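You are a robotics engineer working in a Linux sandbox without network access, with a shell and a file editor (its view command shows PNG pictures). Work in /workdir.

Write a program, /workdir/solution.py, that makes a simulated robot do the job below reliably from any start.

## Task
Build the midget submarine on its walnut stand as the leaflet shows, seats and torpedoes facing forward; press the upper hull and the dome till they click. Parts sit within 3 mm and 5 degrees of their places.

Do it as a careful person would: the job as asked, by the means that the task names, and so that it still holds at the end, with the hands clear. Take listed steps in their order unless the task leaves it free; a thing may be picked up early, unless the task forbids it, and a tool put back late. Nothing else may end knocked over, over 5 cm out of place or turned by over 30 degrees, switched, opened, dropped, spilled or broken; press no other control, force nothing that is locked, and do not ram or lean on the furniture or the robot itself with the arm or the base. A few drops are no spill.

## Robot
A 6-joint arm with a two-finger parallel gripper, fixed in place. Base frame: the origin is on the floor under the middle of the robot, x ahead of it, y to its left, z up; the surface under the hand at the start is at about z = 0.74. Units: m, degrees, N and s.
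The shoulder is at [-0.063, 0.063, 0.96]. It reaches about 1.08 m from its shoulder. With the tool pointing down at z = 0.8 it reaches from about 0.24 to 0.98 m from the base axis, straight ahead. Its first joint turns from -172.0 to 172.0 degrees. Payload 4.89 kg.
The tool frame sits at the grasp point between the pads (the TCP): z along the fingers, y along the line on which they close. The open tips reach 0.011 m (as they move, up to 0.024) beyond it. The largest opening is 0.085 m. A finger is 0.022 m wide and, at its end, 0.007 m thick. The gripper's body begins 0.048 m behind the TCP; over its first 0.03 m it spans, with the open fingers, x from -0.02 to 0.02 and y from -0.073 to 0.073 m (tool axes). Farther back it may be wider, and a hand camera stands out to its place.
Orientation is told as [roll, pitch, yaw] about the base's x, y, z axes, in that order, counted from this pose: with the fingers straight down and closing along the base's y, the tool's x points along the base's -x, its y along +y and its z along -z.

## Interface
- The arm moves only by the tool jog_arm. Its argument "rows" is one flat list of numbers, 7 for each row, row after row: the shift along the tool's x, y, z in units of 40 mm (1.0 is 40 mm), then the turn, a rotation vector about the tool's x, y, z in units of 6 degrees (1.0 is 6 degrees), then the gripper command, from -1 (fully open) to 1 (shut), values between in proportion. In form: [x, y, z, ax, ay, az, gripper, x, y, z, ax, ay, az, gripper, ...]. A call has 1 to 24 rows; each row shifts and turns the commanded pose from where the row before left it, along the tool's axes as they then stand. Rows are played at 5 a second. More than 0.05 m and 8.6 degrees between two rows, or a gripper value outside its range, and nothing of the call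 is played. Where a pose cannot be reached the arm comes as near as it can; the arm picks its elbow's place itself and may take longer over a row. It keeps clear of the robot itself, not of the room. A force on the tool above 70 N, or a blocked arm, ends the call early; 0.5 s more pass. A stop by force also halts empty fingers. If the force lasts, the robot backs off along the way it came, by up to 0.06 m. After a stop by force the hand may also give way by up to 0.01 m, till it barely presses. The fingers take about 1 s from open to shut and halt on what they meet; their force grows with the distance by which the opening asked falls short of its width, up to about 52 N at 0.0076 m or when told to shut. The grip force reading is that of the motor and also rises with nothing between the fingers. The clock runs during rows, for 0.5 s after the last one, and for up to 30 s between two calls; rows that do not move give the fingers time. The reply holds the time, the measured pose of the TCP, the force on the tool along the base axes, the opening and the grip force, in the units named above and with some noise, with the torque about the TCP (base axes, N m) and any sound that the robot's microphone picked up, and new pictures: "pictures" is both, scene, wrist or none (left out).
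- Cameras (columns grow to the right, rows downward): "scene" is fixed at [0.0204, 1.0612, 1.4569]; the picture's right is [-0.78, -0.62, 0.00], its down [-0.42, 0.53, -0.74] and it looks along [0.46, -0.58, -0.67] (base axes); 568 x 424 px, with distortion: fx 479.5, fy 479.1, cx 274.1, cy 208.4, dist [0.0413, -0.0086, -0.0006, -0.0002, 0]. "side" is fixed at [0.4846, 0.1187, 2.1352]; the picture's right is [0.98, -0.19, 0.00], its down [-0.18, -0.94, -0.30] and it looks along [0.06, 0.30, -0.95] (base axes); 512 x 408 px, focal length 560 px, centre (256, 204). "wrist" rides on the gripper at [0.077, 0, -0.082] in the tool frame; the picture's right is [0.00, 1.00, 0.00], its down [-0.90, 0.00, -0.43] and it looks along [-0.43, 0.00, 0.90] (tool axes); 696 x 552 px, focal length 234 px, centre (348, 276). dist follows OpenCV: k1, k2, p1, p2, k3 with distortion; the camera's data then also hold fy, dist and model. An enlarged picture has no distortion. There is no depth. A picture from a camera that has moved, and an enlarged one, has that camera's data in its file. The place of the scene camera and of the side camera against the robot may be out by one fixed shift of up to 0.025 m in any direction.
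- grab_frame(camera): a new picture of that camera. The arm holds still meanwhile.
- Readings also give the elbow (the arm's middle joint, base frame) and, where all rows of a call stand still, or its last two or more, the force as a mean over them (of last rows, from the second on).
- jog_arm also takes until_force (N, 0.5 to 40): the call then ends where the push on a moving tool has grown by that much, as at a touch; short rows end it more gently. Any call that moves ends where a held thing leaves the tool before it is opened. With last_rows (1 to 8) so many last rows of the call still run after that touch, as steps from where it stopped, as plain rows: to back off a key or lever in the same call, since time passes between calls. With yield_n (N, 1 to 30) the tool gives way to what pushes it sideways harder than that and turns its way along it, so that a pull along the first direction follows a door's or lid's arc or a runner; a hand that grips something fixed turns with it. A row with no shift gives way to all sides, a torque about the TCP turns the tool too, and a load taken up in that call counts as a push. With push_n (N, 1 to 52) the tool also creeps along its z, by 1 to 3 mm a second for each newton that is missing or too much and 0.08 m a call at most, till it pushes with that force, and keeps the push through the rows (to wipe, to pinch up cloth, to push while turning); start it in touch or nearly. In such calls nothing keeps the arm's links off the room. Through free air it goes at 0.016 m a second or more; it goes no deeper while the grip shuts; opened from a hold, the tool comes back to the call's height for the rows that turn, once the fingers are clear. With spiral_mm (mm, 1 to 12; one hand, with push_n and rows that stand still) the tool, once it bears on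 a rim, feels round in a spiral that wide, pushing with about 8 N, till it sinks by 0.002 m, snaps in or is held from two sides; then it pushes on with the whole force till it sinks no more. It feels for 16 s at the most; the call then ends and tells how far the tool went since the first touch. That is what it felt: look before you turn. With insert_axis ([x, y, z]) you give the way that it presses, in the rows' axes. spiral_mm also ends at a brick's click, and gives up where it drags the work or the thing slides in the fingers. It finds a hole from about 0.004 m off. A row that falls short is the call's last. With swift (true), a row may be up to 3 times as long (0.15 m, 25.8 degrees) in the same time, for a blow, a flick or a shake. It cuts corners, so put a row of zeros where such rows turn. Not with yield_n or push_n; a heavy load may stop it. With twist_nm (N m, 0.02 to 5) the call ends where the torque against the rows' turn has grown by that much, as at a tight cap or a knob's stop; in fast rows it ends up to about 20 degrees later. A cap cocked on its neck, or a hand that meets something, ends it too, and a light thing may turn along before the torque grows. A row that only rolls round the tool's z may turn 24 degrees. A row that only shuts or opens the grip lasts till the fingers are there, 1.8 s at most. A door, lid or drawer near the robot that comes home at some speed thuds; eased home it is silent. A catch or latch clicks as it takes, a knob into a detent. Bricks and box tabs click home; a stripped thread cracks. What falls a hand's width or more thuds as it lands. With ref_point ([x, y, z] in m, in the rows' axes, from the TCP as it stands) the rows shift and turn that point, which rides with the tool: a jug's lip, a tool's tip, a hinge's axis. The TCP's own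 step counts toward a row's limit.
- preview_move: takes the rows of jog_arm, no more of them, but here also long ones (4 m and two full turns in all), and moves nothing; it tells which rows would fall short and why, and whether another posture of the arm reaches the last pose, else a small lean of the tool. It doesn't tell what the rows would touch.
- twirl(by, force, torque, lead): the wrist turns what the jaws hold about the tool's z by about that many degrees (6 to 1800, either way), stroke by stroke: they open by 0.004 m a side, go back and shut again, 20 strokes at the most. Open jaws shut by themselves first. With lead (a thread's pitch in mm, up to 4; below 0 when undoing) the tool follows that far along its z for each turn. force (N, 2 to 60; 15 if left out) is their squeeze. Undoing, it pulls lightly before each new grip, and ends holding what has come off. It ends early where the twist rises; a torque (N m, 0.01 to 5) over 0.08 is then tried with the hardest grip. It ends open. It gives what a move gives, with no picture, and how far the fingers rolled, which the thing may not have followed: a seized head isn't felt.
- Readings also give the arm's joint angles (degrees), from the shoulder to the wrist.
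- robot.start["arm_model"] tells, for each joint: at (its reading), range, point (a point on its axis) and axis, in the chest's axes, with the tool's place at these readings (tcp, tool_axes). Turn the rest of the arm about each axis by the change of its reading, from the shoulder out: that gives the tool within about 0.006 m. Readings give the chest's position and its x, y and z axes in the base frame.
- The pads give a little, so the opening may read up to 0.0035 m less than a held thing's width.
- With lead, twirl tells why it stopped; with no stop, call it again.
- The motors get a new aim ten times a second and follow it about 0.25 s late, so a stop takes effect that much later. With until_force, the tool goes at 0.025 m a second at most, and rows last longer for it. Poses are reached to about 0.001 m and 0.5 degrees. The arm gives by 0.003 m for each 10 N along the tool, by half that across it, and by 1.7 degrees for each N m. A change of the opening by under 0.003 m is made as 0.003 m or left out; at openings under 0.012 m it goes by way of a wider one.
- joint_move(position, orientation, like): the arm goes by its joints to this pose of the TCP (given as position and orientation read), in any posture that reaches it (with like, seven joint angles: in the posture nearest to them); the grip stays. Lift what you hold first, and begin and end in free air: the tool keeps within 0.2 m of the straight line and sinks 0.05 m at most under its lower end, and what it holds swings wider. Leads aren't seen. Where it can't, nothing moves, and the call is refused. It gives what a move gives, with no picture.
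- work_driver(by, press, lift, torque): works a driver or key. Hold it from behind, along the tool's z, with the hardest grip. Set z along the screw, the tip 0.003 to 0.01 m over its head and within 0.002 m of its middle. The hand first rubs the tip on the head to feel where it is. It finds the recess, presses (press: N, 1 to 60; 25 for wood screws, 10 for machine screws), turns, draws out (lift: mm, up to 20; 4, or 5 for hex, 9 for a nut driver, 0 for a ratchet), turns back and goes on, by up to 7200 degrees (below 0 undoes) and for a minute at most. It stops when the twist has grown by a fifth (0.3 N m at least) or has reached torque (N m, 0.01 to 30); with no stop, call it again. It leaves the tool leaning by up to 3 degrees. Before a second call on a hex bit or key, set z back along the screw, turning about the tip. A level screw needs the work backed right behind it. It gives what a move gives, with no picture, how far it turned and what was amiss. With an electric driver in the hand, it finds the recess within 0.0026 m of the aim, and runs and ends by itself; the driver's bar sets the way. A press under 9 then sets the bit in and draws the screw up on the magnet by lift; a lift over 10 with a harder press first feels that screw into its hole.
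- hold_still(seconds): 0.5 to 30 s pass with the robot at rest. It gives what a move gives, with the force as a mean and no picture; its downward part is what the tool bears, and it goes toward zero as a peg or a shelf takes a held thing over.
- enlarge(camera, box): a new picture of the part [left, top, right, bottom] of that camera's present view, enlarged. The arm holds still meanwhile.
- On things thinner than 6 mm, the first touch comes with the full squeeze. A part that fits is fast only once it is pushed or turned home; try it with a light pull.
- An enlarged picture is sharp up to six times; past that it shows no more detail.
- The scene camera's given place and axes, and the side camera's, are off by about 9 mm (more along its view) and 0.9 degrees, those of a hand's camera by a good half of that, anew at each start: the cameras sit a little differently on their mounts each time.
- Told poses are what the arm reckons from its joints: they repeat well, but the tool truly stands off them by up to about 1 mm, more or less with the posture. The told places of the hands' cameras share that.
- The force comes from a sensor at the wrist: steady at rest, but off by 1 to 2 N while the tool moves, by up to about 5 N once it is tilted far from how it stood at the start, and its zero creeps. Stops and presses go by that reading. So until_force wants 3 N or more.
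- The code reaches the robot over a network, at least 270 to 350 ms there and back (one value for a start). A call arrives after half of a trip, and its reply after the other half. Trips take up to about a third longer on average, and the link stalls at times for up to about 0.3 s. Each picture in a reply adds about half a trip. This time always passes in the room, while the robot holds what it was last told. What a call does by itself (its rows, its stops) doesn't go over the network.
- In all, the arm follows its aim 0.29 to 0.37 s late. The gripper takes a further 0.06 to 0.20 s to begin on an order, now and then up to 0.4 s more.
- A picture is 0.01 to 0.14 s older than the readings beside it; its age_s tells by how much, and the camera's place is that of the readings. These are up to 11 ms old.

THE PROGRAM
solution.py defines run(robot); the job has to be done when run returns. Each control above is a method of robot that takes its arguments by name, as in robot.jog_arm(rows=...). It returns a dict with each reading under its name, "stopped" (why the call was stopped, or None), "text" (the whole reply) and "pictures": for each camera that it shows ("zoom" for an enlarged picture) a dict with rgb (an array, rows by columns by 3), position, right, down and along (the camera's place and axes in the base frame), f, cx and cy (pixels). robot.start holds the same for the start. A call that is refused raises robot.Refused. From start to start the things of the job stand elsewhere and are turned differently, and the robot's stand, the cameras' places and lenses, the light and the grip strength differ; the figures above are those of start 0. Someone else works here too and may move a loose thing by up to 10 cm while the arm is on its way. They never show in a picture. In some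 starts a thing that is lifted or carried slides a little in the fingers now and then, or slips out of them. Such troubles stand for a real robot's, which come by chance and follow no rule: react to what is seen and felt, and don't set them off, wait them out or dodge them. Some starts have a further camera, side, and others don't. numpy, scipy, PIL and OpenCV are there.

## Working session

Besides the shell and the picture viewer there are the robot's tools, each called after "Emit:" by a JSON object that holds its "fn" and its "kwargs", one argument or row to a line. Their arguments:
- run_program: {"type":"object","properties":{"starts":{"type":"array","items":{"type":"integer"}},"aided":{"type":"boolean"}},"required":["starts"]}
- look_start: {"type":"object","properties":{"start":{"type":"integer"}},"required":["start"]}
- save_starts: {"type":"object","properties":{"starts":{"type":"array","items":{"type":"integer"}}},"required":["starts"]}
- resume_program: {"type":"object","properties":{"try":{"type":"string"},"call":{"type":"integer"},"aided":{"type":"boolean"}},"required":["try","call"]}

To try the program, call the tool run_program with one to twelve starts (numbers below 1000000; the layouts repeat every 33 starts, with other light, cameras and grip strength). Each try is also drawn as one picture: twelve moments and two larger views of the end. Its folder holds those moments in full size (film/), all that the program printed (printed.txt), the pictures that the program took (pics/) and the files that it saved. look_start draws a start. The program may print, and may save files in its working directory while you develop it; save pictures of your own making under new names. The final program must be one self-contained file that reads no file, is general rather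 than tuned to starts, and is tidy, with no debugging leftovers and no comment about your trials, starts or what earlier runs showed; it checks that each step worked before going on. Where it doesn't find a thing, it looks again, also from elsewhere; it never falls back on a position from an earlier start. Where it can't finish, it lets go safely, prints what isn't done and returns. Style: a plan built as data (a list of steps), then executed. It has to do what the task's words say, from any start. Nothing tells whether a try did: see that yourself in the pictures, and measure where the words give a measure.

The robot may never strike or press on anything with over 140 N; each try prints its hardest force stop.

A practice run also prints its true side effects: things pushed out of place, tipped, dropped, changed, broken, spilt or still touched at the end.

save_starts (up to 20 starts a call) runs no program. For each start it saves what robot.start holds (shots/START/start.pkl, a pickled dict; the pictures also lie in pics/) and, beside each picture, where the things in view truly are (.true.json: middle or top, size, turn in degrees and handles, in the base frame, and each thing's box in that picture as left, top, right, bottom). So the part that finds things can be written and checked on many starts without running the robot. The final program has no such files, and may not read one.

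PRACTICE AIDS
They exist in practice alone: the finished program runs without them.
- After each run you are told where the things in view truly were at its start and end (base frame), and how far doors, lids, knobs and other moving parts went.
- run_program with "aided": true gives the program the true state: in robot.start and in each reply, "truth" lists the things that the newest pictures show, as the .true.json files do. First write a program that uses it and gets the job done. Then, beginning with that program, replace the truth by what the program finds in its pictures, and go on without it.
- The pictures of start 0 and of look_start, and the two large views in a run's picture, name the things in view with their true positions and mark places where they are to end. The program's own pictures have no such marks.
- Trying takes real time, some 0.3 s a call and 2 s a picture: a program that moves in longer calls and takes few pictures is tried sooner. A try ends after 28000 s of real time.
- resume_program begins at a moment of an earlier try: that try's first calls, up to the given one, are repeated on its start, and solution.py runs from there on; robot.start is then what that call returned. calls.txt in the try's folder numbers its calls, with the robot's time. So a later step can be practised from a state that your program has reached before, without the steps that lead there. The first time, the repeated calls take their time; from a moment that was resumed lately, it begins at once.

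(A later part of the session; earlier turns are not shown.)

```bash
cd /workdir; cat src/00_head.py src/10_geom.py src/20_kit.py
```

```text
"""Builds the midget submarine kit on its walnut stand.

Every part is known as a small solid model. The wrist camera, calibrated against the grid of the
cutting mat, finds each part by fitting that model to its pictures. Lengths are in millimetres.
"""

import contextlib
import itertools
from collections import Counter, namedtuple
from functools import cached_property, lru_cache

import cv2
import numpy as np
from scipy.optimize import least_squares
from scipy.spatial import ConvexHull
from scipy.spatial.transform import Rotation


# ---------------------------------------------------------------- frames

X, Y, Z = np.eye(3)
RANDOM = np.random.default_rng(0)


def unit(v):
    v = np.asarray(v, float)
    return v / np.maximum(np.linalg.norm(v, axis=-1, keepdims=True), 1e-12)


def spin(vector):
    """Rotation matrix of a rotation vector in radians."""
    return cv2.Rodrigues(np.asarray(vector, float))[0]


def spin_vector(R):
    return Rotation.from_matrix(R[:3, :3]).as_rotvec()


def frame(R=None, t=(0, 0, 0)):
    T = np.eye(4)
    if R is not None:
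        T[:3, :3] = R
    T[:3, 3] = t
    return T


def shift(*t):
    return frame(None, t if len(t) == 3 else t[0])


def turn(axis, degrees):
    return frame(spin(unit(axis) * np.radians(degrees)))


def inverse(T):
    return frame(T[:3, :3].T, -T[:3, :3].T @ T[:3, 3])


def carry(T, points):
    return np.asarray(points, float) @ T[:3, :3].T + T[:3, 3]


def angle(a, b):
    return np.degrees(np.arccos(np.clip(unit(a) @ unit(b), -1, 1)))


def apart(A, B):
    """Distance and angle between two frames."""
    cosine = (np.sum(A[:3, :3] * B[:3, :3]) - 1) / 2
    return np.linalg.norm(A[:3, 3] - B[:3, 3]), np.degrees(np.arccos(np.clip(cosine, -1, 1)))


def swing(a, b):
    """The shortest rotation that takes direction a to direction b."""
    axis = np.cross(unit(a), unit(b))
    if np.linalg.norm(axis) < 1e-9:
        axis = np.cross(a, X if abs(unit(a)[0]) < 0.9 else Y)
    return turn(axis, angle(a, b))


def about(point, T):
    return shift(point) @ T @ shift(-np.asarray(point, float))


def between(A, B, share):
    R = A[:3, :3] @ spin(spin_vector(A[:3, :3].T @ B[:3, :3]) * share)
    return frame(R, A[:3, 3] + (B[:3, 3] - A[:3, 3]) * share)


# ---------------------------------------------------------------- shapes

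def span(value):
    return (-value, value) if np.isscalar(value) else value


def box(x, y, z, bevel=0.0, facets=2):
    """Corners of a box; each size is a range or a half width."""
    corners = np.array([(a, b, c) for a in span(x) for b in span(y) for c in span(z)], float)
    if not bevel:
        return corners
    inward = np.sign(corners.mean(0) - corners)
    ball = unit([d for d in itertools.product(range(facets), repeat=3) if max(d) == facets - 1])
    return np.concatenate([corners + inward * bevel * (1 - d) for d in ball])


def lathe(axis, profile, at=(0, 0, 0), sides=24, arc=(0, 360)):
    """Points of a turned body; the profile lists (place along the axis, radius)."""
    u, v = (X, Y) if axis is Z else (Y, Z)
    angles = np.radians(np.linspace(*arc, sides + 1))[:sides if arc[1] - arc[0] == 360 else None]
    ring = np.outer(np.cos(angles), u) + np.outer(np.sin(angles), v)
    return np.concatenate([np.add(at, axis * s + ring * r) for s, r in profile])


def rod(axis, ends, radius, at=(0, 0, 0), sides=24, arc=(0, 360)):
    return lathe(axis, [(s, radius) for s in span(ends)], at, sides, arc)


def prism(axis, outline, ends):
    """An outline drawn along an axis."""
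    return np.array([np.insert(np.array(p, float), int(np.argmax(axis)), s)
                     for p in outline for s in span(ends)])


def mirrored(outline):
    return [(a, side * b) for a, b in outline for side in (1, -1)]


def tapered(x, y, z, lead):
    """A box whose top edges are cut back by the lead: (along x, along y, down)."""
    (x0, x1), (y0, y1), (z0, z1) = span(x), span(y), z
    return np.r_[box(x, y, (z0, z1 - lead[2])),
                 box((x0 + lead[0], x1 - lead[0]), (y0 + lead[1], y1 - lead[1]), (z1, z1))]


class Solid:
    """The convex hull of some points, less the convex holes cut into it."""

    def __init__(self, points, paint, holes=()):
        self.points, self.colour, self.paint = np.asarray(points, float), paint, PAINT_INDEX[paint]
        self.holes = [Solid(hole, paint) for hole in holes]
        hull = ConvexHull(self.points)
        _, first, face = np.unique(np.round(hull.equations, 4) + 0.0, axis=0,
                                   return_index=True, return_inverse=True)
        self.normals, self.offsets = hull.equations[first, :3], hull.equations[first, 3]
        face = face.ravel()
        self.edges = np.array([(*np.delete(corners, k), face[i], face[j])
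                               for i, corners in enumerate(hull.simplices)
                               for k, j in enumerate(hull.neighbors[i]) if face[i] < face[j]])
        self.triangles = self.points[hull.simplices]
        self.facing = hull.equations[:, :3]
        self.low, self.high = self.points.min(0), self.points.max(0)

    def moved(self, T):
        return Solid(carry(T, self.points), self.colour, [carry(T, hole.points) for hole in self.holes])

    def interval(self, origin, rays):
        """Where rays enter and leave the hull, and through which faces."""
        slope = rays @ self.normals.T
        slope[np.abs(slope) < 1e-9] = 1e-9
        t = -(self.normals @ origin + self.offsets) / slope
        enter, leave = np.where(slope < 0, t, -np.inf), np.where(slope > 0, t, np.inf)
        i, j, rows = enter.argmax(1), leave.argmin(1), np.arange(len(rays))
        return enter[rows, i], leave[rows, j], i, j

    def cast(self, origin, rays):
        near, far, face, _ = self.interval(origin, rays)
        normal = self.normals[face]
        for hole in self.holes:
            start, end, _, face = hole.interval(origin, rays)
            through = (start < near) & (near < end)
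            near = np.where(through, end, near)
            normal[through] = -hole.normals[face[through]]
        return np.where((near < far) & (near > 0), near, np.inf), normal

    def clearance(self, points):
        """How far points lie outside the solid, at least; below zero inside."""
        gap = (points @ self.normals.T + self.offsets).max(1)
        for hole in self.holes:
            gap = np.maximum(gap, -hole.clearance(points))
        return gap


class Shape:
    """A rigid thing made of solids."""

    def __init__(self, solids):
        self.solids = list(solids)
        self.lows = np.array([s.low for s in self.solids])
        self.highs = np.array([s.high for s in self.solids])
        self.low, self.high = self.lows.min(0), self.highs.max(0)
        self.middle = (self.low + self.high) / 2
        points = np.concatenate([s.points for s in self.solids])
        self.corners = points[ConvexHull(points).vertices]
        self.radius = np.linalg.norm(self.corners - self.middle, axis=1).max()

    def cast(self, origin, rays):
        """Depth, paint (-1 for a miss) and normal where unit rays meet the shape."""
        depth, paint = np.full(len(rays), np.inf), np.full(len(rays), -1)
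        normal = np.zeros((len(rays), 3))
        centres = (self.lows + self.highs) / 2 - origin
        reach = np.sum((self.highs - self.lows) ** 2, 1) / 4
        close = (centres @ rays.T) ** 2 >= (np.sum(centres ** 2, 1) - reach)[:, None]
        for solid, chosen in zip(self.solids, close):
            rows = np.flatnonzero(chosen)
            if len(rows):
                t, n = solid.cast(origin, rays[rows])
                nearer = t < depth[rows]
                rows = rows[nearer]
                depth[rows], paint[rows], normal[rows] = t[nearer], solid.paint, n[nearer]
        return depth, paint, normal

    def clearance(self, points, limit=10.0):
        """How far each point lies outside the shape, up to the limit."""
        gap = np.full(len(points), float(limit))
        near = np.flatnonzero(((points > self.low - limit) & (points < self.high + limit)).all(1))
        if len(near):
            points = points[near]
            low, high = points.min(0) - limit, points.max(0) + limit
            for k in np.flatnonzero(((self.highs > low) & (self.lows < high)).all(1)):
                solid = self.solids[k]
                beyond = np.linalg.norm(np.maximum(np.maximum(solid.low - points, points - solid.high), 0), axis=1)
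                rows = np.flatnonzero(beyond < limit)
                if len(rows):
                    least = solid.clearance(points[rows])
                    least = np.where(beyond[rows] > 0, np.maximum(least, beyond[rows]), least)
                    gap[near[rows]] = np.minimum(gap[near[rows]], least)
        return gap

    @cached_property
    def lines(self):
        """Every edge: its two ends, the normals of its faces and whether it belongs to a hole."""
        rows = []
        for solid in self.solids:
            for body in [solid] + solid.holes:
                a, b, left, right = body.edges.T
                rows.append((body.points[a], body.points[b], body.normals[left], body.normals[right],
                             np.full(len(a), body is not solid)))
        return [np.concatenate(column) for column in zip(*rows)]

    def outline(self, eye, spacing):
        """Points on the edges seen from an eye, with the directions along and across each edge."""
        a, b, left, right, hollow = self.lines
        front = np.sum(left * (eye - a), 1) > 0, np.sum(right * (eye - a), 1) > 0
        sharp = np.sum(left * right, 1) < 0.8
        line = np.flatnonzero((front[0] != front[1]) | (sharp & (front[0] | hollow)))
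        seen_length = np.linalg.norm(np.cross(b[line] - a[line], unit(a[line] - eye)), axis=1)
        ends = np.cumsum(seen_length)
        marks = np.arange(spacing / 2, ends[-1], spacing)
        k = np.searchsorted(ends, marks)
        line, share = line[k], 1 - (ends[k] - marks) / seen_length[k]
        points = a[line] + (b[line] - a[line]) * share[:, None]
        along = unit(b[line] - a[line])
        across = unit(np.cross(along, points - eye))
        depth, paint, normal = (v.reshape(2, len(points), *v.shape[1:]) for v in self.cast(
            eye, unit(np.r_[points - 0.12 * across, points + 0.12 * across] - eye)))
        depth = np.minimum(depth, 1e6) - np.linalg.norm(points - eye, axis=1)
        shown = (depth.max(0) > -0.5) & (depth.min(0) > -3) & (depth.min(0) < 3)
        step = np.abs(depth[0] - depth[1]) > 2.5
        crease = np.sum(normal[0] * normal[1], 1) < 0.8
        keep = shown & ((paint[0] != paint[1]) | crease | step) & (paint != PAINT_INDEX["glass"]).all(0)
        return Outline(points[keep], along[keep], across[keep])

    def skin(self, spacing):
        """Points spread over the surface and along its sharp edges."""
        a, b, left, right, _ = self.lines
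        points = [np.concatenate([s.points for s in self.solids])]
        for k in np.flatnonzero((np.sum(left * right, 1) < 0.8) & (np.linalg.norm(b - a, axis=1) > spacing)):
            points.append(np.linspace(a[k], b[k], int(np.linalg.norm(b[k] - a[k]) / spacing) + 2))
        for corners in np.concatenate([s.triangles for s in self.solids]):
            n = int(np.linalg.norm(corners - np.roll(corners, 1, 0), axis=1).max() / spacing) + 1
            i, j = np.triu_indices(n + 1)
            points.append(np.c_[i, j - i, n - j] / n @ corners)
        points = np.concatenate(points)
        points = points[np.abs(self.clearance(points, 1.0)) < 0.05]
        outermost = np.argsort(-np.linalg.norm(points - self.middle, axis=1), kind="stable")
        _, first = np.unique(np.floor(points[outermost] / spacing), axis=0, return_index=True)
        return points[outermost[first]]


Outline = namedtuple("Outline", "points along across")


# ---------------------------------------------------------------- the kit

# Each paint in shade and in full light: brightness, red, blue and the spreads of red and blue,
# on the scales of View.colours.
PAINTS = {
    "mat": ((-0.70, -0.28, -0.11, 0.04, 0.035), (0.25, -0.28, -0.10, 0.035, 0.02)),
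    "table": ((0.00, 0.00, -0.02, 0.025, 0.025), (0.90, 0.00, 0.00, 0.015, 0.015)),
    "red": ((-1.07, 0.72, -0.21, 0.10, 0.04), (0.17, 0.73, -0.01, 0.18, 0.04)),
    "blue": ((-1.07, -0.56, 0.30, 0.10, 0.07), (0.21, -0.34, 0.36, 0.09, 0.05)),
    "green": ((-1.13, -0.42, -0.39, 0.06, 0.04), (0.06, -0.23, -0.26, 0.06, 0.05)),
    "black": ((-1.50, -0.16, -0.04, 0.10, 0.06), (-0.45, -0.02, 0.03, 0.06, 0.04)),
    "orange": ((-0.73, 0.46, -0.60, 0.07, 0.09), (0.35, 0.38, -0.44, 0.03, 0.06)),
    "cream": ((-0.60, 0.03, -0.13, 0.03, 0.04), (0.76, 0.02, -0.08, 0.02, 0.02)),
    "brass": ((-1.20, 0.30, -0.95, 0.20, 0.25), (0.80, 0.10, -0.48, 0.10, 0.16)),
    "steel": ((-0.39, -0.11, -0.08, 0.09, 0.06), (0.77, -0.01, 0.05, 0.06, 0.04)),
    "sky": ((-0.03, -0.19, 0.05, 0.02, 0.02), (0.74, -0.15, 0.08, 0.02, 0.02)),
    "grey": ((-0.30, -0.10, 0.03, 0.03, 0.03), (0.67, -0.05, 0.08, 0.02, 0.02)),
    "slate": ((-0.80, -0.10, 0.06, 0.04, 0.03), (0.12, -0.06, 0.09, 0.02, 0.02)),
    "glass": ((-0.39, -0.21, -0.02, 0.08, 0.05), (0.13, -0.09, 0.04, 0.05, 0.03)),
    "walnut": ((-1.10, 0.28, -0.26, 0.12, 0.07), (0.22, 0.23, -0.08, 0.09, 0.06)),
    "wood": ((-0.50, 0.11, -0.31, 0.04, 0.04), (0.55, 0.14, -0.23, 0.03, 0.03)),
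}
PAINT_INDEX = {name: k for k, name in enumerate(PAINTS)}
SIDES = (1, -1)
MAT = (380.0, 180.0, 10.0)  # half length, half width, thickness
GRID = 20.0
POCKET_FLOOR = -12.0
CRADLE_Y = 47.0
HULL = [(-165, 5.2), (-110, 19.5), (-85.5, 24), (110, 24), (130, 22), (148, 17), (160, 10), (165, 3)]


def pocket_block(half_length, height, paint):
    """The foot by which a fitting stands in the lower hull."""
    return Solid(np.r_[box(half_length, 12.6, (1, height)), box(half_length - 0.8, 11.8, (0, 0))], paint)


def battery():
    yield pocket_block(13.6, 24.4, "red")
    for x, y in itertools.product((-9, -3, 3, 9), (-7, 0, 7)):
        yield Solid(rod(Z, (24.4, 26.8), 1.42, (x, y, 0), 8), "steel")


def motor():
    yield pocket_block(11.6, 13.4, "blue")
    yield Solid(lathe(X, [(-10.55, 9.44), (-9.1, 10.55), (9.1, 10.55), (10.55, 9.44)], (0, 0, 18.55)), "blue")
    for side in SIDES:
        yield Solid(rod(X, 1.1, 10.9, (6 * side, 0, 18.55)), "steel")


def engine():
    yield pocket_block(17.6, 22.3, "green")
    yield Solid(box(16.3, 6.24, (20, 27.7), 1), "green")
    for x in np.arange(-12.5, 13, 5):
        yield Solid(rod(Z, (27.7, 29.8), 1.47, (x, 0, 0), 8), "steel")
        for side in SIDES:
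            pipe = np.array([(6.24, 26.9), (10.55, 23.6), (10.55, 22.3), (9.35, 22.3), (6.24, 25.7)])
            yield Solid(prism(X, pipe * (side, 1), (x - 0.65, x + 0.65)), "brass")


def seat():
    yield pocket_block(10.55, 15.6, "black")
    yield Solid(box((-7.1, 9.8), 10.55, (15.3, 20.05), 1.4), "orange")
    yield Solid(box((-10.85, -5.85), 10.45, (15.3, 28.8), 1.4), "orange")


def bulkhead():
    yield Solid(np.r_[box(2.15, 12.6, (1, 12.35)), box(1.35, 11.8, (0, 0))], "cream")
    yield Solid(rod(X, 2.15, 19.5, (0, 0, 12.35), 10, (0, 180)), "cream")


def mast():
    yield Solid(lathe(Z, [(0, 2.3), (1, 2.85), (13.9, 2.85)], sides=16), "black")
    yield Solid(rod(Z, (13.9, 36), 4.92), "black")
    yield Solid(lathe(Z, [(36, 8), (40, 8), (44, 4)]), "black")


def periscope():
    yield Solid(lathe(Z, [(0, 2.3), (1, 2.85), (13.9, 2.85)], sides=16), "steel")
    yield Solid(lathe(Z, [(13.9, 5.48), (34.5, 5.48), (36, 4.55)]), "steel")
    yield Solid(rod(Z, (36, 62), 2.48, sides=16), "steel")
    yield Solid(lathe(Z, [(62, 3.6), (68.5, 3.6), (70, 2.6)], sides=16), "steel")


def dome():
    yield Solid(rod(Z, (0, 9), 10.9, sides=32), "black", [rod(Z, (-0.1, 7), 7.4)])
    yield Solid(lathe(Z, [(9, 10.87), (14.1, 9.55), (17.9, 6.2), (20.85, 1.9)], sides=32), "sky")


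def fin():
    yield Solid(box(14, 6.45, (0, 10.7)), "grey", [box(9.5, 3.5, (-0.1, 7.5))])
    yield Solid(prism(Y, [(-14, 10.7), (14, 10.7), (-2.9, 33.7), (-14, 33.7)], 1.86), "grey")


def propeller():
    yield Solid(rod(X, 6, 14.9, sides=32), "brass", [rod(X, 6.1, 12.9, sides=32)])
    yield Solid(rod(X, 6, 4.7, sides=16), "brass", [rod(X, 6.1, 2.8, sides=16)])


def tower():
    plan = mirrored([(-40.4, 4.3), (-28, 12), (-8, 15), (24, 15), (37.1, 9.9), (42, 3)])
    holes = [rod(Z, (17.5, 32), 3.4, (28 * side, 0, 0), 16) for side in SIDES]
    yield Solid(prism(Z, plan, (0, 31.85)), "grey", holes + [box(20.5, 5.5, (-0.1, 7.5))])
    yield Solid(lathe(Z, [(31.85, 6.95), (36.6, 6.95), (38, 6)]), "slate")


def casing():
    plan = mirrored([(-30.85, 8.93), (9, 8.93), (30.85, 1.9)])
    yield Solid(prism(Z, plan, (0, 12.6)), "slate", [box(15.5, 4.5, (-0.1, 7.5))])
    yield Solid(rod(Z, (12.6, 12.9), 3.6, (-14.5, 0, 0), 16), "brass")


def nameplate():
    yield Solid(np.r_[box(35, 2.04, (1.35, 23.4)), box(34, 1, (0, 0))], "brass")


def torpedo():
    yield Solid(lathe(X, [(-92.5, 1.5), (-66.8, 7.15), (-52.6, 9.08), (65.8, 9.08)]), "grey")
    yield Solid(lathe(X, [(65.8, 9.08), (80.6, 8.94), (89.2, 8.03), (96.3, 6.03), (101.3, 2.8)]), "red")
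    yield Solid(rod(X, (-99.6, -92.5), 9.05), "grey")


def lower_hull():
    yield Solid(lathe(X, HULL, sides=12, arc=(180, 360)), "slate", [box((-83, 108), 13, (POCKET_FLOOR, 0.1))])
    yield Solid(box((-60, 80), 7.8, (-33.9, -20)), "slate")
    yield Solid(rod(X, (-180, -164), 2, (0, 0, -2.1), 12), "steel")
    for x in (-100, 125):
        yield Solid(lathe(Z, [(0, 3), (5.5, 3), (7, 2)], (x, 0, 0), 12), "slate")
    for x in (-57.5, -18.5, -10.5, 14.5, 39.5, 47.5, 78.5):
        yield Solid(tapered((x - 1.5, x + 1.5), 13, (POCKET_FLOOR, 0), (0.75, 0, 1.2)), "cream")
    for x in (-40, 60):
        for side in SIDES:
            yield Solid(box((x - 3, x + 3), (12 * side, 59.4 * side), (-27.9, -24.3)), "slate")
            yield Solid(box((x - 3, x + 3), (12 * side, 20.6 * side), (-24.3, -12)), "slate")
        for y in np.outer(SIDES, (CRADLE_Y - 10.95, CRADLE_Y + 10.95)).ravel():
            yield Solid(tapered((x - 3, x + 3), (y - 1.5, y + 1.5), (-24.4, -13.75), (0.8, 0.8, 1.5)), "slate")


def upper_hull():
    def shell(profile, paint):
        return Solid(lathe(X, profile, sides=12, arc=(0, 180)), paint)

    yield shell(HULL[:3] + [(-82.8, 24)], "grey")
    yield shell([(108.3, 24)] + HULL[3:], "grey")
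    yield shell([(-82.8, 23.7), (108.3, 23.7)], "glass")
    for x in (-14.3, 43.6):
        yield shell([(x - 1.6, 24.6), (x + 1.6, 24.6)], "grey")
    yield Solid(prism(X, [(-12, 20.9), (12, 20.9), (-6.2, 23.3), (6.2, 23.3), (0, 24.1)], (-82.8, 108.3)), "grey")
    yield Solid(box((-70, 122), 9, (20, 26.8)), "grey")
    yield Solid(box((-151.8, -118.4), 5.6, (3, 18)), "grey")
    for x, y, z in (((-8, 32), 5, (26.8, 33.8)), ((75, 105), 4, (26.8, 33.8)), ((-144, -126), 2.9, (18, 25))):
        yield Solid(tapered(x, y, z, (1, 1, 1.3)), "slate")


def stand():
    yield Solid(box(124.85, (-21.8, 84.85), (0, 18.1), 3.1, 3), "walnut")
    yield Solid(box(39.8, (-18.85, -7.25), (18.1, 25.65)), "walnut", [box(35.45, (-15.6, -10.55), (19.3, 25.9))])
    for pillar in ((-65.8, -40.25), (60.25, 85.8)):
        yield Solid(box(pillar, (28.15, 51.85), (18.1, 45.7)), "brass", [box((-60.4, 80.4), (31.65, 48.35), (37.4, 46))])


def tip_depth(opening):
    """How far the finger tips reach beyond the TCP."""
    return np.sqrt(57.5 ** 2 - (opening / 2 - 5.7) ** 2) - 33


CAMERA_MOUNT = frame(np.array([(0, 1, 0), (-0.903, 0, -0.4297), (-0.4297, 0, 0.903)]).T, (76.9, 0, -82.2))


@lru_cache(maxsize=None)
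def gripper(opening):
    """The hand in the tool's frame; its first two solids are the pads."""
    def pivot(y, z, radius=5.0):
        return [(y + radius * np.cos(a), z + radius * np.sin(a)) for a in np.arange(8) * np.pi / 4]

    y, tip = opening / 2, tip_depth(opening)
    crank = 0.508 - np.arcsin((y - 5.7) / 57.5)
    knuckle = pivot(30.6 + 32.1 * np.cos(crank), -83.5 + 32.1 * np.sin(crank))
    inner, outer = pivot(y + 7.5, tip - 44.5), pivot(y + 25.5, tip - 51)
    links = [([(y, tip), (y + 7.5, tip), (y, tip - 37.5), (y + 7.5, tip - 37.5)], 11),
             ([(y + 7.5, tip - 8), (y + 12.5, tip - 9), (y + 13.5, tip - 19)] + inner + outer, 7.5),
             (outer + knuckle, 13.5), (inner + pivot(13.2, -77.5, 6), 17.5)]
    bodies = [prism(X, np.array(outline) * (side, 1), half) for outline, half in links for side in SIDES]
    bodies += [rod(Z, (-290, -105), 40, sides=12), np.r_[rod(Z, (-105, -105), 38, sides=12), box(19, 30, (-64, -64))],
               box((-60, -33), 17, (-123, -78)), carry(CAMERA_MOUNT, box(17, 17, (-30, -8))),
               prism(Y, [(30, -122), (30, -138), (85, -92), (85, -108)], 8)]
    return Shape(Solid(points, "black") for points in bodies)
```

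```bash
cd /workdir; cat src/30_arm.py src/40_camera.py src/50_fit.py
```

```text
# ---------------------------------------------------------------- the arm

DOWN = np.diag([-1.0, 1.0, -1.0])
FULL_OPENING = 85.0
ROWS_PER_CALL = 24
GIVE = 0.3  # millimetres by which the arm gives for each newton


class Trouble(Exception):
    """Something that keeps the present step from going on as planned."""


class Linkage:
    """The arm's geometry in the posture that it starts in."""

    def __init__(self, start):
        model = start["arm_model"]
        joints = [k for k, axis in enumerate(model["axis"]) if any(axis)]
        axis = np.array(model["axis"])[joints]
        *point, tcp = 1000 * (np.r_[np.array(model["point"])[joints], [model["tcp"]]] + start["chest position"])
        self.limits = np.array(model["range"])[joints]
        self.shoulder = point[0]
        self.side = (point[4] - point[0]) @ axis[1]
        self.upper, self.fore = (np.linalg.norm(np.cross(point[k + 1] - point[k], axis[1])) for k in (1, 2))
        self.wrist = (point[4] - point[5]) @ axis[4]
        self.hand = (tcp - point[4]) @ axis[5]

    def solve(self, poses):
        """For a stack of tool poses: joint angles, reach to spare and the middles of the arm's last housings."""
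        x, y, z, tcp = np.moveaxis(poses[:, :3], 2, 0)
        hub = tcp - self.hand * z
        flat = (hub - self.shoulder)[:, :2]
        radius = np.maximum(np.linalg.norm(flat, axis=1), self.side + 1)
        base = np.arctan2(flat[:, 1], flat[:, 0]) - np.arcsin(self.side / radius)
        ahead = np.c_[np.cos(base), np.sin(base), 0 * base]
        left = np.cross(Z, ahead)
        back = unit(np.cross(left, z))
        knee = hub + self.wrist * back
        out, up = np.sum((knee - self.shoulder) * ahead, 1), knee[:, 2] - self.shoulder[2]
        stretch = np.hypot(out, up)
        cosine = (stretch ** 2 - self.upper ** 2 - self.fore ** 2) / (2 * self.upper * self.fore)
        elbow = np.arccos(np.clip(cosine, -1, 1))
        lift = np.arctan2(out, up) - np.arctan2(self.fore * np.sin(elbow), self.upper + self.fore * np.cos(elbow))
        slant = np.arctan2(-np.sum(back * ahead, 1), -back[:, 2])
        angles = np.degrees(np.c_[base, lift, elbow, lift + elbow + np.pi / 2 - slant,
                                  np.arccos(np.clip(np.sum(z * left, 1), -1, 1)),
                                  np.arctan2(-np.sum(back * y, 1), np.sum(back * x, 1))])
        heel = knee - 0.95 * self.side * left
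        forearm = ahead * np.sin(lift + elbow)[:, None] + Z * np.cos(lift + elbow)[:, None]
        housings = np.stack([hub, knee, heel, heel - 110 * forearm, heel - 220 * forearm], 1)
        return angles, self.upper + self.fore - stretch, housings

    def reaches(self, poses, spare=4.0):
        angles, slack, _ = self.solve(poses)
        within = ((angles > self.limits[:, 0] + 4) & (angles < self.limits[:, 1] - 4)).all(1)
        return within & (slack > spare) & (np.abs(angles[:, 4] - 90) < 72)

    def blend(self, A, B, shares):
        """Poses on the straight line from A to B that turn the way the wrist's joints do."""
        a, b = self.solve(np.array([A, B]))[0]
        poses = []
        for share in shares:
            base, lift, elbow, bend, yaw, roll = a + (b - a) * share
            pose = (turn(Z, base) @ turn(Y, lift + elbow - bend) @ turn(X, 90 - yaw)
                    @ frame(DOWN) @ turn(Z, roll))
            pose[:3, 3] = A[:3, 3] + (B[:3, 3] - A[:3, 3]) * share
            poses.append(pose)
        return poses


class Arm:
    """Moves the tool through poses and keeps the newest readings.

    Rows shift the commanded pose, which the tool reaches only to about a millimetre; the aim is the
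    running estimate of that pose.
    """

    def __init__(self, robot):
        self.robot, self.linkage, self.clicks = robot, Linkage(robot.start), 0
        self.note(robot.start)
        self.asked, self.aim, self.steady = self.opening, self.pose, 0
        self.load = self.hold = None

    @property
    def load_pose(self):
        return self.pose @ inverse(self.hold)

    def note(self, reply):
        R = Rotation.from_euler("xyz", reply["orientation"], degrees=True).as_matrix() @ DOWN
        self.pose = frame(R, 1000 * np.array(reply["position"]))
        self.opening = 1000 * reply["opening"]
        self.force = np.array(reply["wrist_force"])
        self.clicks += "click" in reply.get("text", "")
        self.reply = reply
        return reply

    def line(self, A, B, step=45.0, degrees=7.6):
        """The poses after A on the way to B, a row apart."""
        a, b = self.linkage.solve(np.array([A, B]))[0]
        count = max(1, int(np.ceil(max(apart(A, B)[0] / step, np.abs(b - a)[4:].max() / degrees))))
        while True:
            poses = self.linkage.blend(A, B, np.arange(1, count + 1) / count)
            if max(apart(P, Q)[1] for P, Q in zip([A] + poses, poses)) <= degrees:
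                return poses
            count += 1

    def play(self, poses, rest=0, **options):
        """Sends poses as rows, each told from the one before; returns why it was stopped, if it was."""
        poses = [self.aim, *poses]
        poses += poses[-1:] * rest
        grip = float(np.clip(1 - 2 * self.asked / FULL_OPENING, -1, 1))
        steps = [inverse(A) @ B for A, B in zip(poses, poses[1:])]
        rows = [[*step[:3, 3] / 40, *np.degrees(spin_vector(step)) / 6, grip] for step in steps]
        for first in range(0, len(rows), ROWS_PER_CALL):
            chunk = np.ravel(rows[first:first + ROWS_PER_CALL]).tolist()
            if stopped := self.note(self.robot.jog_arm(rows=chunk, **options))["stopped"]:
                break
        if stopped or np.any(np.greater(apart(poses[-1], self.pose), (2, 1))):
            self.aim, self.steady = self.pose, 0
        else:
            self.steady = 0 if apart(poses[0], poses[-1])[0] > 60 else min(self.steady + 1, 4)
            self.aim = between(poses[-1], self.pose, 1 / (self.steady + 1))
        if self.load and (self.opening < self.asked + 1.5 or "left the tool" in (stopped or "")):
            self.load = None
            raise Trouble("it slipped out of the fingers")
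        return stopped

    def move(self, *goals, step=45.0):
        """Goes through free air, from goal to goal."""
        poses = [self.aim]
        for goal in goals:
            if np.any(np.greater(apart(poses[-1], goal), 0.02)):
                poses += self.line(poses[-1], goal, step) + [goal]
        stopped = self.play(poses[1:] or goals[-1:])
        if stopped or np.any(np.greater(apart(self.pose, goals[-1]), (8, 3))):
            raise Trouble(stopped or "the arm fell short of its aim")

    def settle(self, goal, way, points, tolerance):
        """Comes at a pose anew till some points of the tool's frame are that close to their lines along the way."""
        for attempt in range(10):
            errors = np.cross(carry(self.pose, points) - carry(goal, points), way)
            if np.linalg.norm(errors, axis=1).max() < tolerance * (1 + attempt / 8):
                break
            aside = shift(3.5 * unit(np.cross(way, RANDOM.normal(size=3))) - 4 * way)
            askew = turn(RANDOM.normal(size=3), 1.2 * (np.ptp(points, axis=0).max() > 80))
            if stopped := self.play([*self.line(self.aim, aside @ goal @ askew, 12), goal], rest=2):
                raise Trouble(stopped)

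    def feel(self, goal, force, step):
        """Goes slowly towards a pose; tells whether it met something on the way."""
        return bool(self.play(self.line(self.aim, goal, step), rest=1, until_force=force))

    def press(self, way, force, free, reach):
        """Pushes with up to a force over the free reading and within a reach, till it clicks, and eases off.

        Returns the pose at the hardest push.
        """
        def felt():
            return (free - self.force) @ way

        start, clicks = self.pose, self.clicks
        for _ in range(12):
            if felt() > force - 1.5 or self.clicks > clicks or (self.pose - start)[:3, 3] @ way > reach:
                break
            self.play(self.line(self.aim, shift(way * np.clip(GIVE * (force - felt()), 1.2, 3)) @ self.aim, 1.5), rest=2)
        deepest = self.pose
        for _ in range(6):
            if felt() < 3:
                break
            self.play(self.line(self.aim, shift(-way * max(GIVE * felt(), 1.2)) @ self.aim, 3), rest=2)
        return deepest

    def set_opening(self, opening):
        self.asked = float(np.clip(opening, 0, FULL_OPENING))
        self.play([], rest=2)


# ---------------------------------------------------------------- the camera

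TABLE_HEIGHT = 740.0


def colour_cast(rgb):
    """The logarithmic tint of a picture's brightest surfaces, which are taken to be white."""
    colours = np.log(cv2.blur(rgb, (5, 5))[::4, ::4].reshape(-1, 3) + 6.0)
    colours = colours[colours.max(1) < np.log(256)]
    white = np.median(colours[colours.sum(1) >= np.percentile(colours.sum(1), 88)], axis=0)
    return (white - white.mean()).astype(np.float32)


class View:
    """A picture with the pose of the camera that took it."""

    def __init__(self, picture, cast=None):
        self.rgb, self.f = picture["rgb"], picture["f"]
        self.cast = colour_cast(self.rgb) if cast is None else cast
        self.centre = np.array([picture["cx"], picture["cy"]]) - 0.5
        self.size = np.array(self.rgb.shape[1::-1])
        self.pose = frame(np.array([picture["right"], picture["down"], picture["along"]]).T,
                          1000 * np.array(picture["position"]))
        self.tool, self.screens = None, []

    @property
    def eye(self):
        return self.pose[:3, 3]

    def project(self, points):
        local = (points - self.eye) @ self.pose[:3, :3]
        return local[..., :2] / np.maximum(local[..., 2:], 1.0) * self.f + self.centre

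    def shows(self, pixels, margin=1):
        return ((pixels >= margin) & (pixels <= self.size - 1 - margin)).all(-1)

    def rays(self, pixels):
        slopes = (pixels - self.centre) / self.f
        return unit(np.concatenate([slopes, np.ones_like(slopes[..., :1])], -1) @ self.pose[:3, :3].T)

    def on_level(self, pixels, height):
        rays = self.rays(pixels)
        return self.eye + rays * ((height - self.eye[2]) / np.minimum(rays[..., 2:], -1e-3))

    @property
    def tones(self):
        """Logarithmic colours with the cast taken out."""
        rgb = cv2.GaussianBlur(self.rgb.astype(np.float32), (0, 0), 0.9)
        tones = np.log(rgb + 6) - self.cast
        glare = (rgb.max(2) > 251) & (rgb.min(2) > 170)
        tones[glare] = tones[glare].max(1, keepdims=True)
        return tones

    @cached_property
    def shades(self):
        """Colours on a scale where the grain is about even."""
        return cv2.GaussianBlur(np.sqrt(self.rgb + np.float32(4)), (0, 0), 0.8)

    @property
    def greenness(self):
        """One where the picture has the hue of the cutting mat, else zero."""
        red, green, blue = np.moveaxis(self.tones, 2, 0)
        return ((green - red > 0.1) & (green - blue > 0.02) & (blue - red > 0.03)).astype(np.float32)

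    @property
    def whiteness(self):
        """One where the picture has the colour of the table, else zero."""
        red, blue, light = cv2.split(self.colours)
        return ((np.abs(red) < 0.06) & (np.abs(blue) < 0.06) & (light > 0.1)).astype(np.float32)

    @property
    def colours(self):
        """Red and blue against green, and the brightness against that of the mat, all logarithmic."""
        red, green, blue = np.moveaxis(self.tones, 2, 0)
        light, mat = (red + green + blue) / 3, self.greenness > 0
        level = np.percentile(light[mat], 60) if mat.mean() > 0.04 else np.percentile(light, 80) - 0.65
        return np.dstack([red - green, blue - green, light - level])


def sample(image, pixels):
    """An image's values at any array of pixel places."""
    flat = pixels.reshape(-1, 2).astype(np.float32)
    padded = np.zeros((len(flat) // 1024 + 1, 1024, 2), np.float32)
    padded.reshape(-1, 2)[:len(flat)] = flat
    values = cv2.remap(image, padded, None, cv2.INTER_LINEAR, borderMode=cv2.BORDER_REPLICATE)
    return values.reshape(-1, *image.shape[2:])[:len(flat)].reshape(*pixels.shape[:-1], *image.shape[2:])


class Camera:
    """The wrist camera."""

    def __init__(self, arm):
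        self.arm, self.mount = arm, CAMERA_MOUNT
        self.lens = View(arm.robot.start["pictures"]["wrist"])

    def stance(self, target, heading, slant, distance, rise=20.0):
        """The tool pose that shows a target from a heading, this far above the picture's middle."""
        bearing = turn(Z, heading)
        sight = carry(bearing @ turn(Y, -slant), -Z)
        lean = angle(CAMERA_MOUNT[:3, 2], Z)
        pose = bearing @ turn(Y, lean - slant - rise) @ frame(DOWN)
        pose[:3, 3] = target - sight * distance - pose[:3, :3] @ self.mount[:3, 3]
        return pose

    def shoot(self, corner=(0, 0), zoom=1.0):
        """A picture of a part of the present view, enlarged."""
        size = np.round(self.lens.size / zoom)
        corner = np.clip(np.round(corner), 0, self.lens.size - size)
        reply = self.arm.robot.enlarge(camera="wrist", box=[int(v) for v in (*corner, *(corner + size))])
        view = View(reply["pictures"]["zoom"], self.lens.cast)
        view.pose, view.tool = self.arm.pose @ self.mount, self.arm.pose
        view.screens = [(gripper(round(self.arm.opening)), self.arm.pose)]
        if self.arm.load:
            view.screens.append((self.arm.load.kind.shape, self.arm.load_pose))
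        return view

    def frame_up(self, points, most=6.0):
        """A picture enlarged as far as still shows these points."""
        self.lens.pose = self.arm.pose @ self.mount
        pixels = np.clip(self.lens.project(points), 0, self.lens.size)
        zoom = np.clip((self.lens.size / (np.ptp(pixels, axis=0) + 8)).min(), 1, most)
        return self.shoot((pixels.min(0) + pixels.max(0) - self.lens.size / zoom) / 2, zoom)


def rough_mat(views):
    """The mat's frame to a few centimetres: where its rectangle covers the most green."""
    height, cell = TABLE_HEIGHT + MAT[2], 10.0
    ground = np.stack(np.meshgrid(np.arange(-600, 1400, cell), np.arange(-1300, 1300, cell), [height]), -1)[:, :, 0]
    votes = np.zeros(ground.shape[:2], np.float32)
    for view in views:
        pixels = view.project(ground)
        votes += view.shows(pixels) * (sample(view.greenness, pixels) - 0.1)
    offsets = np.stack(np.meshgrid(*[np.arange(-430, 431, cell)] * 2, [0]), -1)[:, :, 0]
    trials = []
    for yaw in range(0, 180, 3):
        inside = (np.abs(carry(turn(Z, -yaw), offsets)[..., :2]) <= MAT[:2]).all(-1)
        cover = cv2.filter2D(votes, -1, (inside / inside.sum()).astype(np.float32))
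        trials.append((cover.max(), shift(ground.reshape(-1, 3)[cover.argmax()]) @ turn(Z, yaw)))
    cover, mat = max(trials, key=lambda trial: trial[0])
    if cover < 0.15:
        raise Trouble("the mat is not in sight")
    return mat if mat[:2, 1] @ mat[:2, 3] > 0 else mat @ turn(Z, 180)


def line_marks(view, mat, reach, rim):
    """Pixels on the mat's rim or grid lines, with the axis across each line and its place on that axis."""
    spots = np.array([(axis, place, along) for axis in (0, 1)
                      for place in (span(MAT[axis]) if rim else np.arange(GRID - MAT[axis], MAT[axis], GRID))
                      for along in np.arange(GRID / 2 - MAT[1 - axis], MAT[1 - axis], GRID)])
    axis, place = spots[:, 0].astype(int), spots[:, 1]
    across, along = np.eye(3)[axis], np.eye(3)[1 - axis]
    middles = across * place[:, None] + along * spots[:, 2:]
    across = across * np.where(place < 0, -1, 1)[:, None]
    world = carry(mat, middles)
    seen = view.shows(view.project(world), 12) & (np.linalg.norm(world - view.eye, axis=1) < 450)
    axis, place, across, along, middles = (v[seen] for v in (axis, place, across, along, middles))
    band, width = (8.0, 20) if rim else (1.5, 15)
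    steps = np.arange(-reach - band, reach + band + 0.01, band / width)
    pixels = view.project(carry(mat, middles[:, None, None] + across[:, None, None] * steps[:, None, None]
                                + along[:, None, None] * np.arange(-4, 4.1, 2)[:, None]))
    green, rows = sample(view.greenness, pixels).mean(2), np.arange(len(axis))
    if rim:
        inside, outside = (np.cumsum(shares, 1) / width for shares in (green, sample(view.whiteness, pixels).mean(2)))
        contrast = (inside[:, width:-width] - inside[:, :-2 * width]) * (outside[:, 2 * width:] - outside[:, width:-width])
        best = width + contrast.argmax(1)
        clear = (contrast.max(1) > 0.6) & view.shows(pixels[rows, best, 0], 6)
    else:
        light = sample(view.tones, pixels).mean((2, 3))
        best = width + (2 * light[:, width:-width] - light[:, :-2 * width] - light[:, 2 * width:]).argmax(1)
        contrast = light[rows, best] - np.maximum(light[rows, best - width], light[rows, best + width])
        clear = (contrast > 0.03) & (green.mean(1) > 0.7)
    return view.project(carry(mat, middles + across * steps[best, None]))[clear], axis[clear], place[clear]


def calibrate(wide, close, mat):
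    """The camera's true mount and the mat's frame, from the mat's rim and then from its grid."""
    def unpack(x):
        mount = CAMERA_MOUNT @ frame(spin(x[:3] / 200), x[3:6])
        for view in wide + close:
            view.pose = view.tool @ mount
        return mount, mat @ shift(x[6:9]) @ turn(Z, x[9] / 5)

    def errors(x):
        guess = unpack(x)[1]
        found = [carry(inverse(guess), view.on_level(pixels, guess[2, 3]))[np.arange(len(axis)), axis] - place
                 for view, (pixels, axis, place) in zip(views, marks)]
        return np.concatenate(found + [x[[0, 1, 2, 3, 4, 5, 8]] * reach / 100] * 8)

    x = np.zeros(10)
    for views, reach in ((wide, 50), (wide, 20), (wide, 8), (close, 5), (close, 2.5), (wide + close, 1.5)):
        marks = [line_marks(view, unpack(x)[1], reach, rim=views is wide) for view in views]
        x = least_squares(errors, x, loss="cauchy", f_scale=reach / 7).x
    left = np.abs(errors(x))
    if len(left) < 300 or np.median(left) > 0.3:
        raise Trouble("the camera could not be calibrated on the mat")
    return unpack(x)


# ---------------------------------------------------------------- fitting a model to pictures

Fit = namedtuple("Fit", "pose support length")


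def hidden(points, eye, blockers):
    """Which points lie behind other things, given as (shape, pose)."""
    behind = np.zeros(len(points), bool)
    for shape, pose in blockers:
        origin, local = carry(inverse(pose), eye), carry(inverse(pose), points)
        behind |= shape.cast(origin, unit(local - origin))[0] < np.linalg.norm(local - origin, axis=1) - 0.3
    return behind


def seen_outline(shape, pose, view, blockers, spacing):
    outline = shape.outline(carry(inverse(pose), view.eye), spacing)
    points = carry(pose, outline.points)
    seen = view.shows(view.project(points), 4)
    seen[seen] = ~hidden(points[seen], view.eye, [*view.screens, *blockers])
    return Outline(*(column[seen] for column in outline))


def edge_offsets(view, points, along, across, reach):
    """How far across from each point the picture shows an edge, and how clearly."""
    pixel = np.median(np.linalg.norm(points - view.eye, axis=1)) / view.f
    step = max(pixel / 2, reach / 25)
    width = max(2, round(max(1.5 * pixel, reach / 8) / step))
    steps = np.arange(-int(reach / step) - width - 1, int(reach / step) + width + 2) * step
    pixels = view.project(points[:, None, None] + across[:, None, None] * steps[:, None, None]
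                          + along[:, None, None] * np.array([-0.4, 0, 0.4])[:, None])
    sums = np.cumsum(np.pad(sample(view.shades, pixels).mean(2), ((0, 0), (1, 0), (0, 0))), 1)
    means = (sums[:, width:] - sums[:, :-width]) / width
    change = means[:, width + 1:] - means[:, :-width - 1]
    change = np.linalg.norm(change - 0.6 * change.mean(2, keepdims=True), axis=2)
    before, here, after = change[:, :-2], change[:, 1:-1], change[:, 2:]
    steps = steps[width + 1:-width - 1]
    peaks = here * ((here >= before) & (here > after))
    pick = np.arange(len(points)), (peaks / (peaks + 1) * np.exp(-(steps / reach) ** 2)).argmax(1)
    fraction = (before - after)[pick] / (2 * (before - 2 * here + after)[pick] - 1e-9)
    strength = peaks[pick] ** 2
    return steps[pick[1]] + np.clip(fraction, -1, 1) * step, strength / (strength + 0.2) * (strength > 0.015)


def fit(shape, guess, views, blockers=(), reaches=(3, 2, 1.2, 0.7), slack=(10, 10, 10, 30, 30, 30), axes=np.eye(3),
        drift=1.0):
    """Moves a shape till its edges lie on those in the pictures.

    The slack tells how far the guess may be off along and about the axes, in millimetres and degrees.
    Each camera may drift along its line of sight, and a little across it where there are several.
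    """
    pose, drifts = guess, np.zeros((len(views), 3))
    hold = np.eye(6 + drifts.size)
    hold[:3, :3] = axes / np.square(slack[:3]) @ axes.T
    hold[3:6, 3:6] = axes / np.radians(slack[3:]) ** 2 @ axes.T
    firm = 25 if len(views) > 1 else 1e4
    spacing = np.clip(shape.radius / 25, 0.9, 3.5)
    for stage, reach in enumerate(reaches):
        if stage % 2 == 0:
            outlines = [seen_outline(shape, pose, view, blockers, spacing) for view in views]
        middle, rows = carry(pose, shape.middle), []
        for k, (view, (points, along, across)) in enumerate(zip(views, outlines)):
            if len(points) > 5:
                points, along, across = carry(pose, points), along @ pose[:3, :3].T, across @ pose[:3, :3].T
                own, sight = slice(6 + 3 * k, 9 + 3 * k), unit(points.mean(0) - view.eye)
                hold[own, own] = firm * np.eye(3) + (drift ** -2 - firm) * np.outer(sight, sight)
                slopes = np.c_[across, np.cross(points - middle, across), np.zeros((len(points), drifts.size))]
                slopes[:, own] = -across
                grain = np.linalg.norm(points - view.eye, axis=1) / view.f
                found = edge_offsets(view, points - drifts[k], along, across, max(reach, 1.5 * grain.min()))
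                rows.append((slopes, *found, grain))
        if not rows:
            return Fit(guess, 0.0, 0.0)
        slopes, offsets, clarity, grain = map(np.concatenate, zip(*rows))
        gone = np.r_[middle - carry(guess, shape.middle), spin_vector(pose @ inverse(guess)), drifts.ravel()]
        change, tolerance = np.zeros(len(gone)), np.maximum(0.35 * reach, 0.6 * grain)
        for _ in range(6):
            weights = clarity / (1 + ((offsets - slopes @ change) / tolerance) ** 2) ** 2 / (0.1 + grain ** 2)
            weighted = slopes.T * weights
            change = np.linalg.solve(weighted @ slopes + hold, weighted @ offsets - hold @ gone)
        pose = shift(change[:3]) @ about(middle, frame(spin(change[3:6]))) @ pose
        drifts += change[6:].reshape(-1, 3)
    close = np.exp(-((offsets - slopes @ change) / np.maximum(0.35, grain)) ** 2)
    return Fit(pose, np.mean(close * np.minimum(2 * clarity, 1)), len(close) * spacing / len(views))


def merit(found):
    """The length of the edges that were found, less a share for those that were not."""
    return (found.support - 0.35) * found.length


def best_fit(shape, guess, views, blockers, hops, **options):
    """Fits from the guess, and again from beside the best fit so far, since edges may catch on their neighbours."""
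    best = fit(shape, guess, views, blockers, **options)
    for hop in hops:
        trial = fit(shape, hop @ best.pose, views, blockers, **options)
        if merit(trial) > merit(best) + 0.02 * best.length:
            best = trial
    return best


def hops_along(*axes, lengths=(3, 6, 3)):
    return [shift(axis * length * side) for length in lengths for axis in axes for side in SIDES]
```

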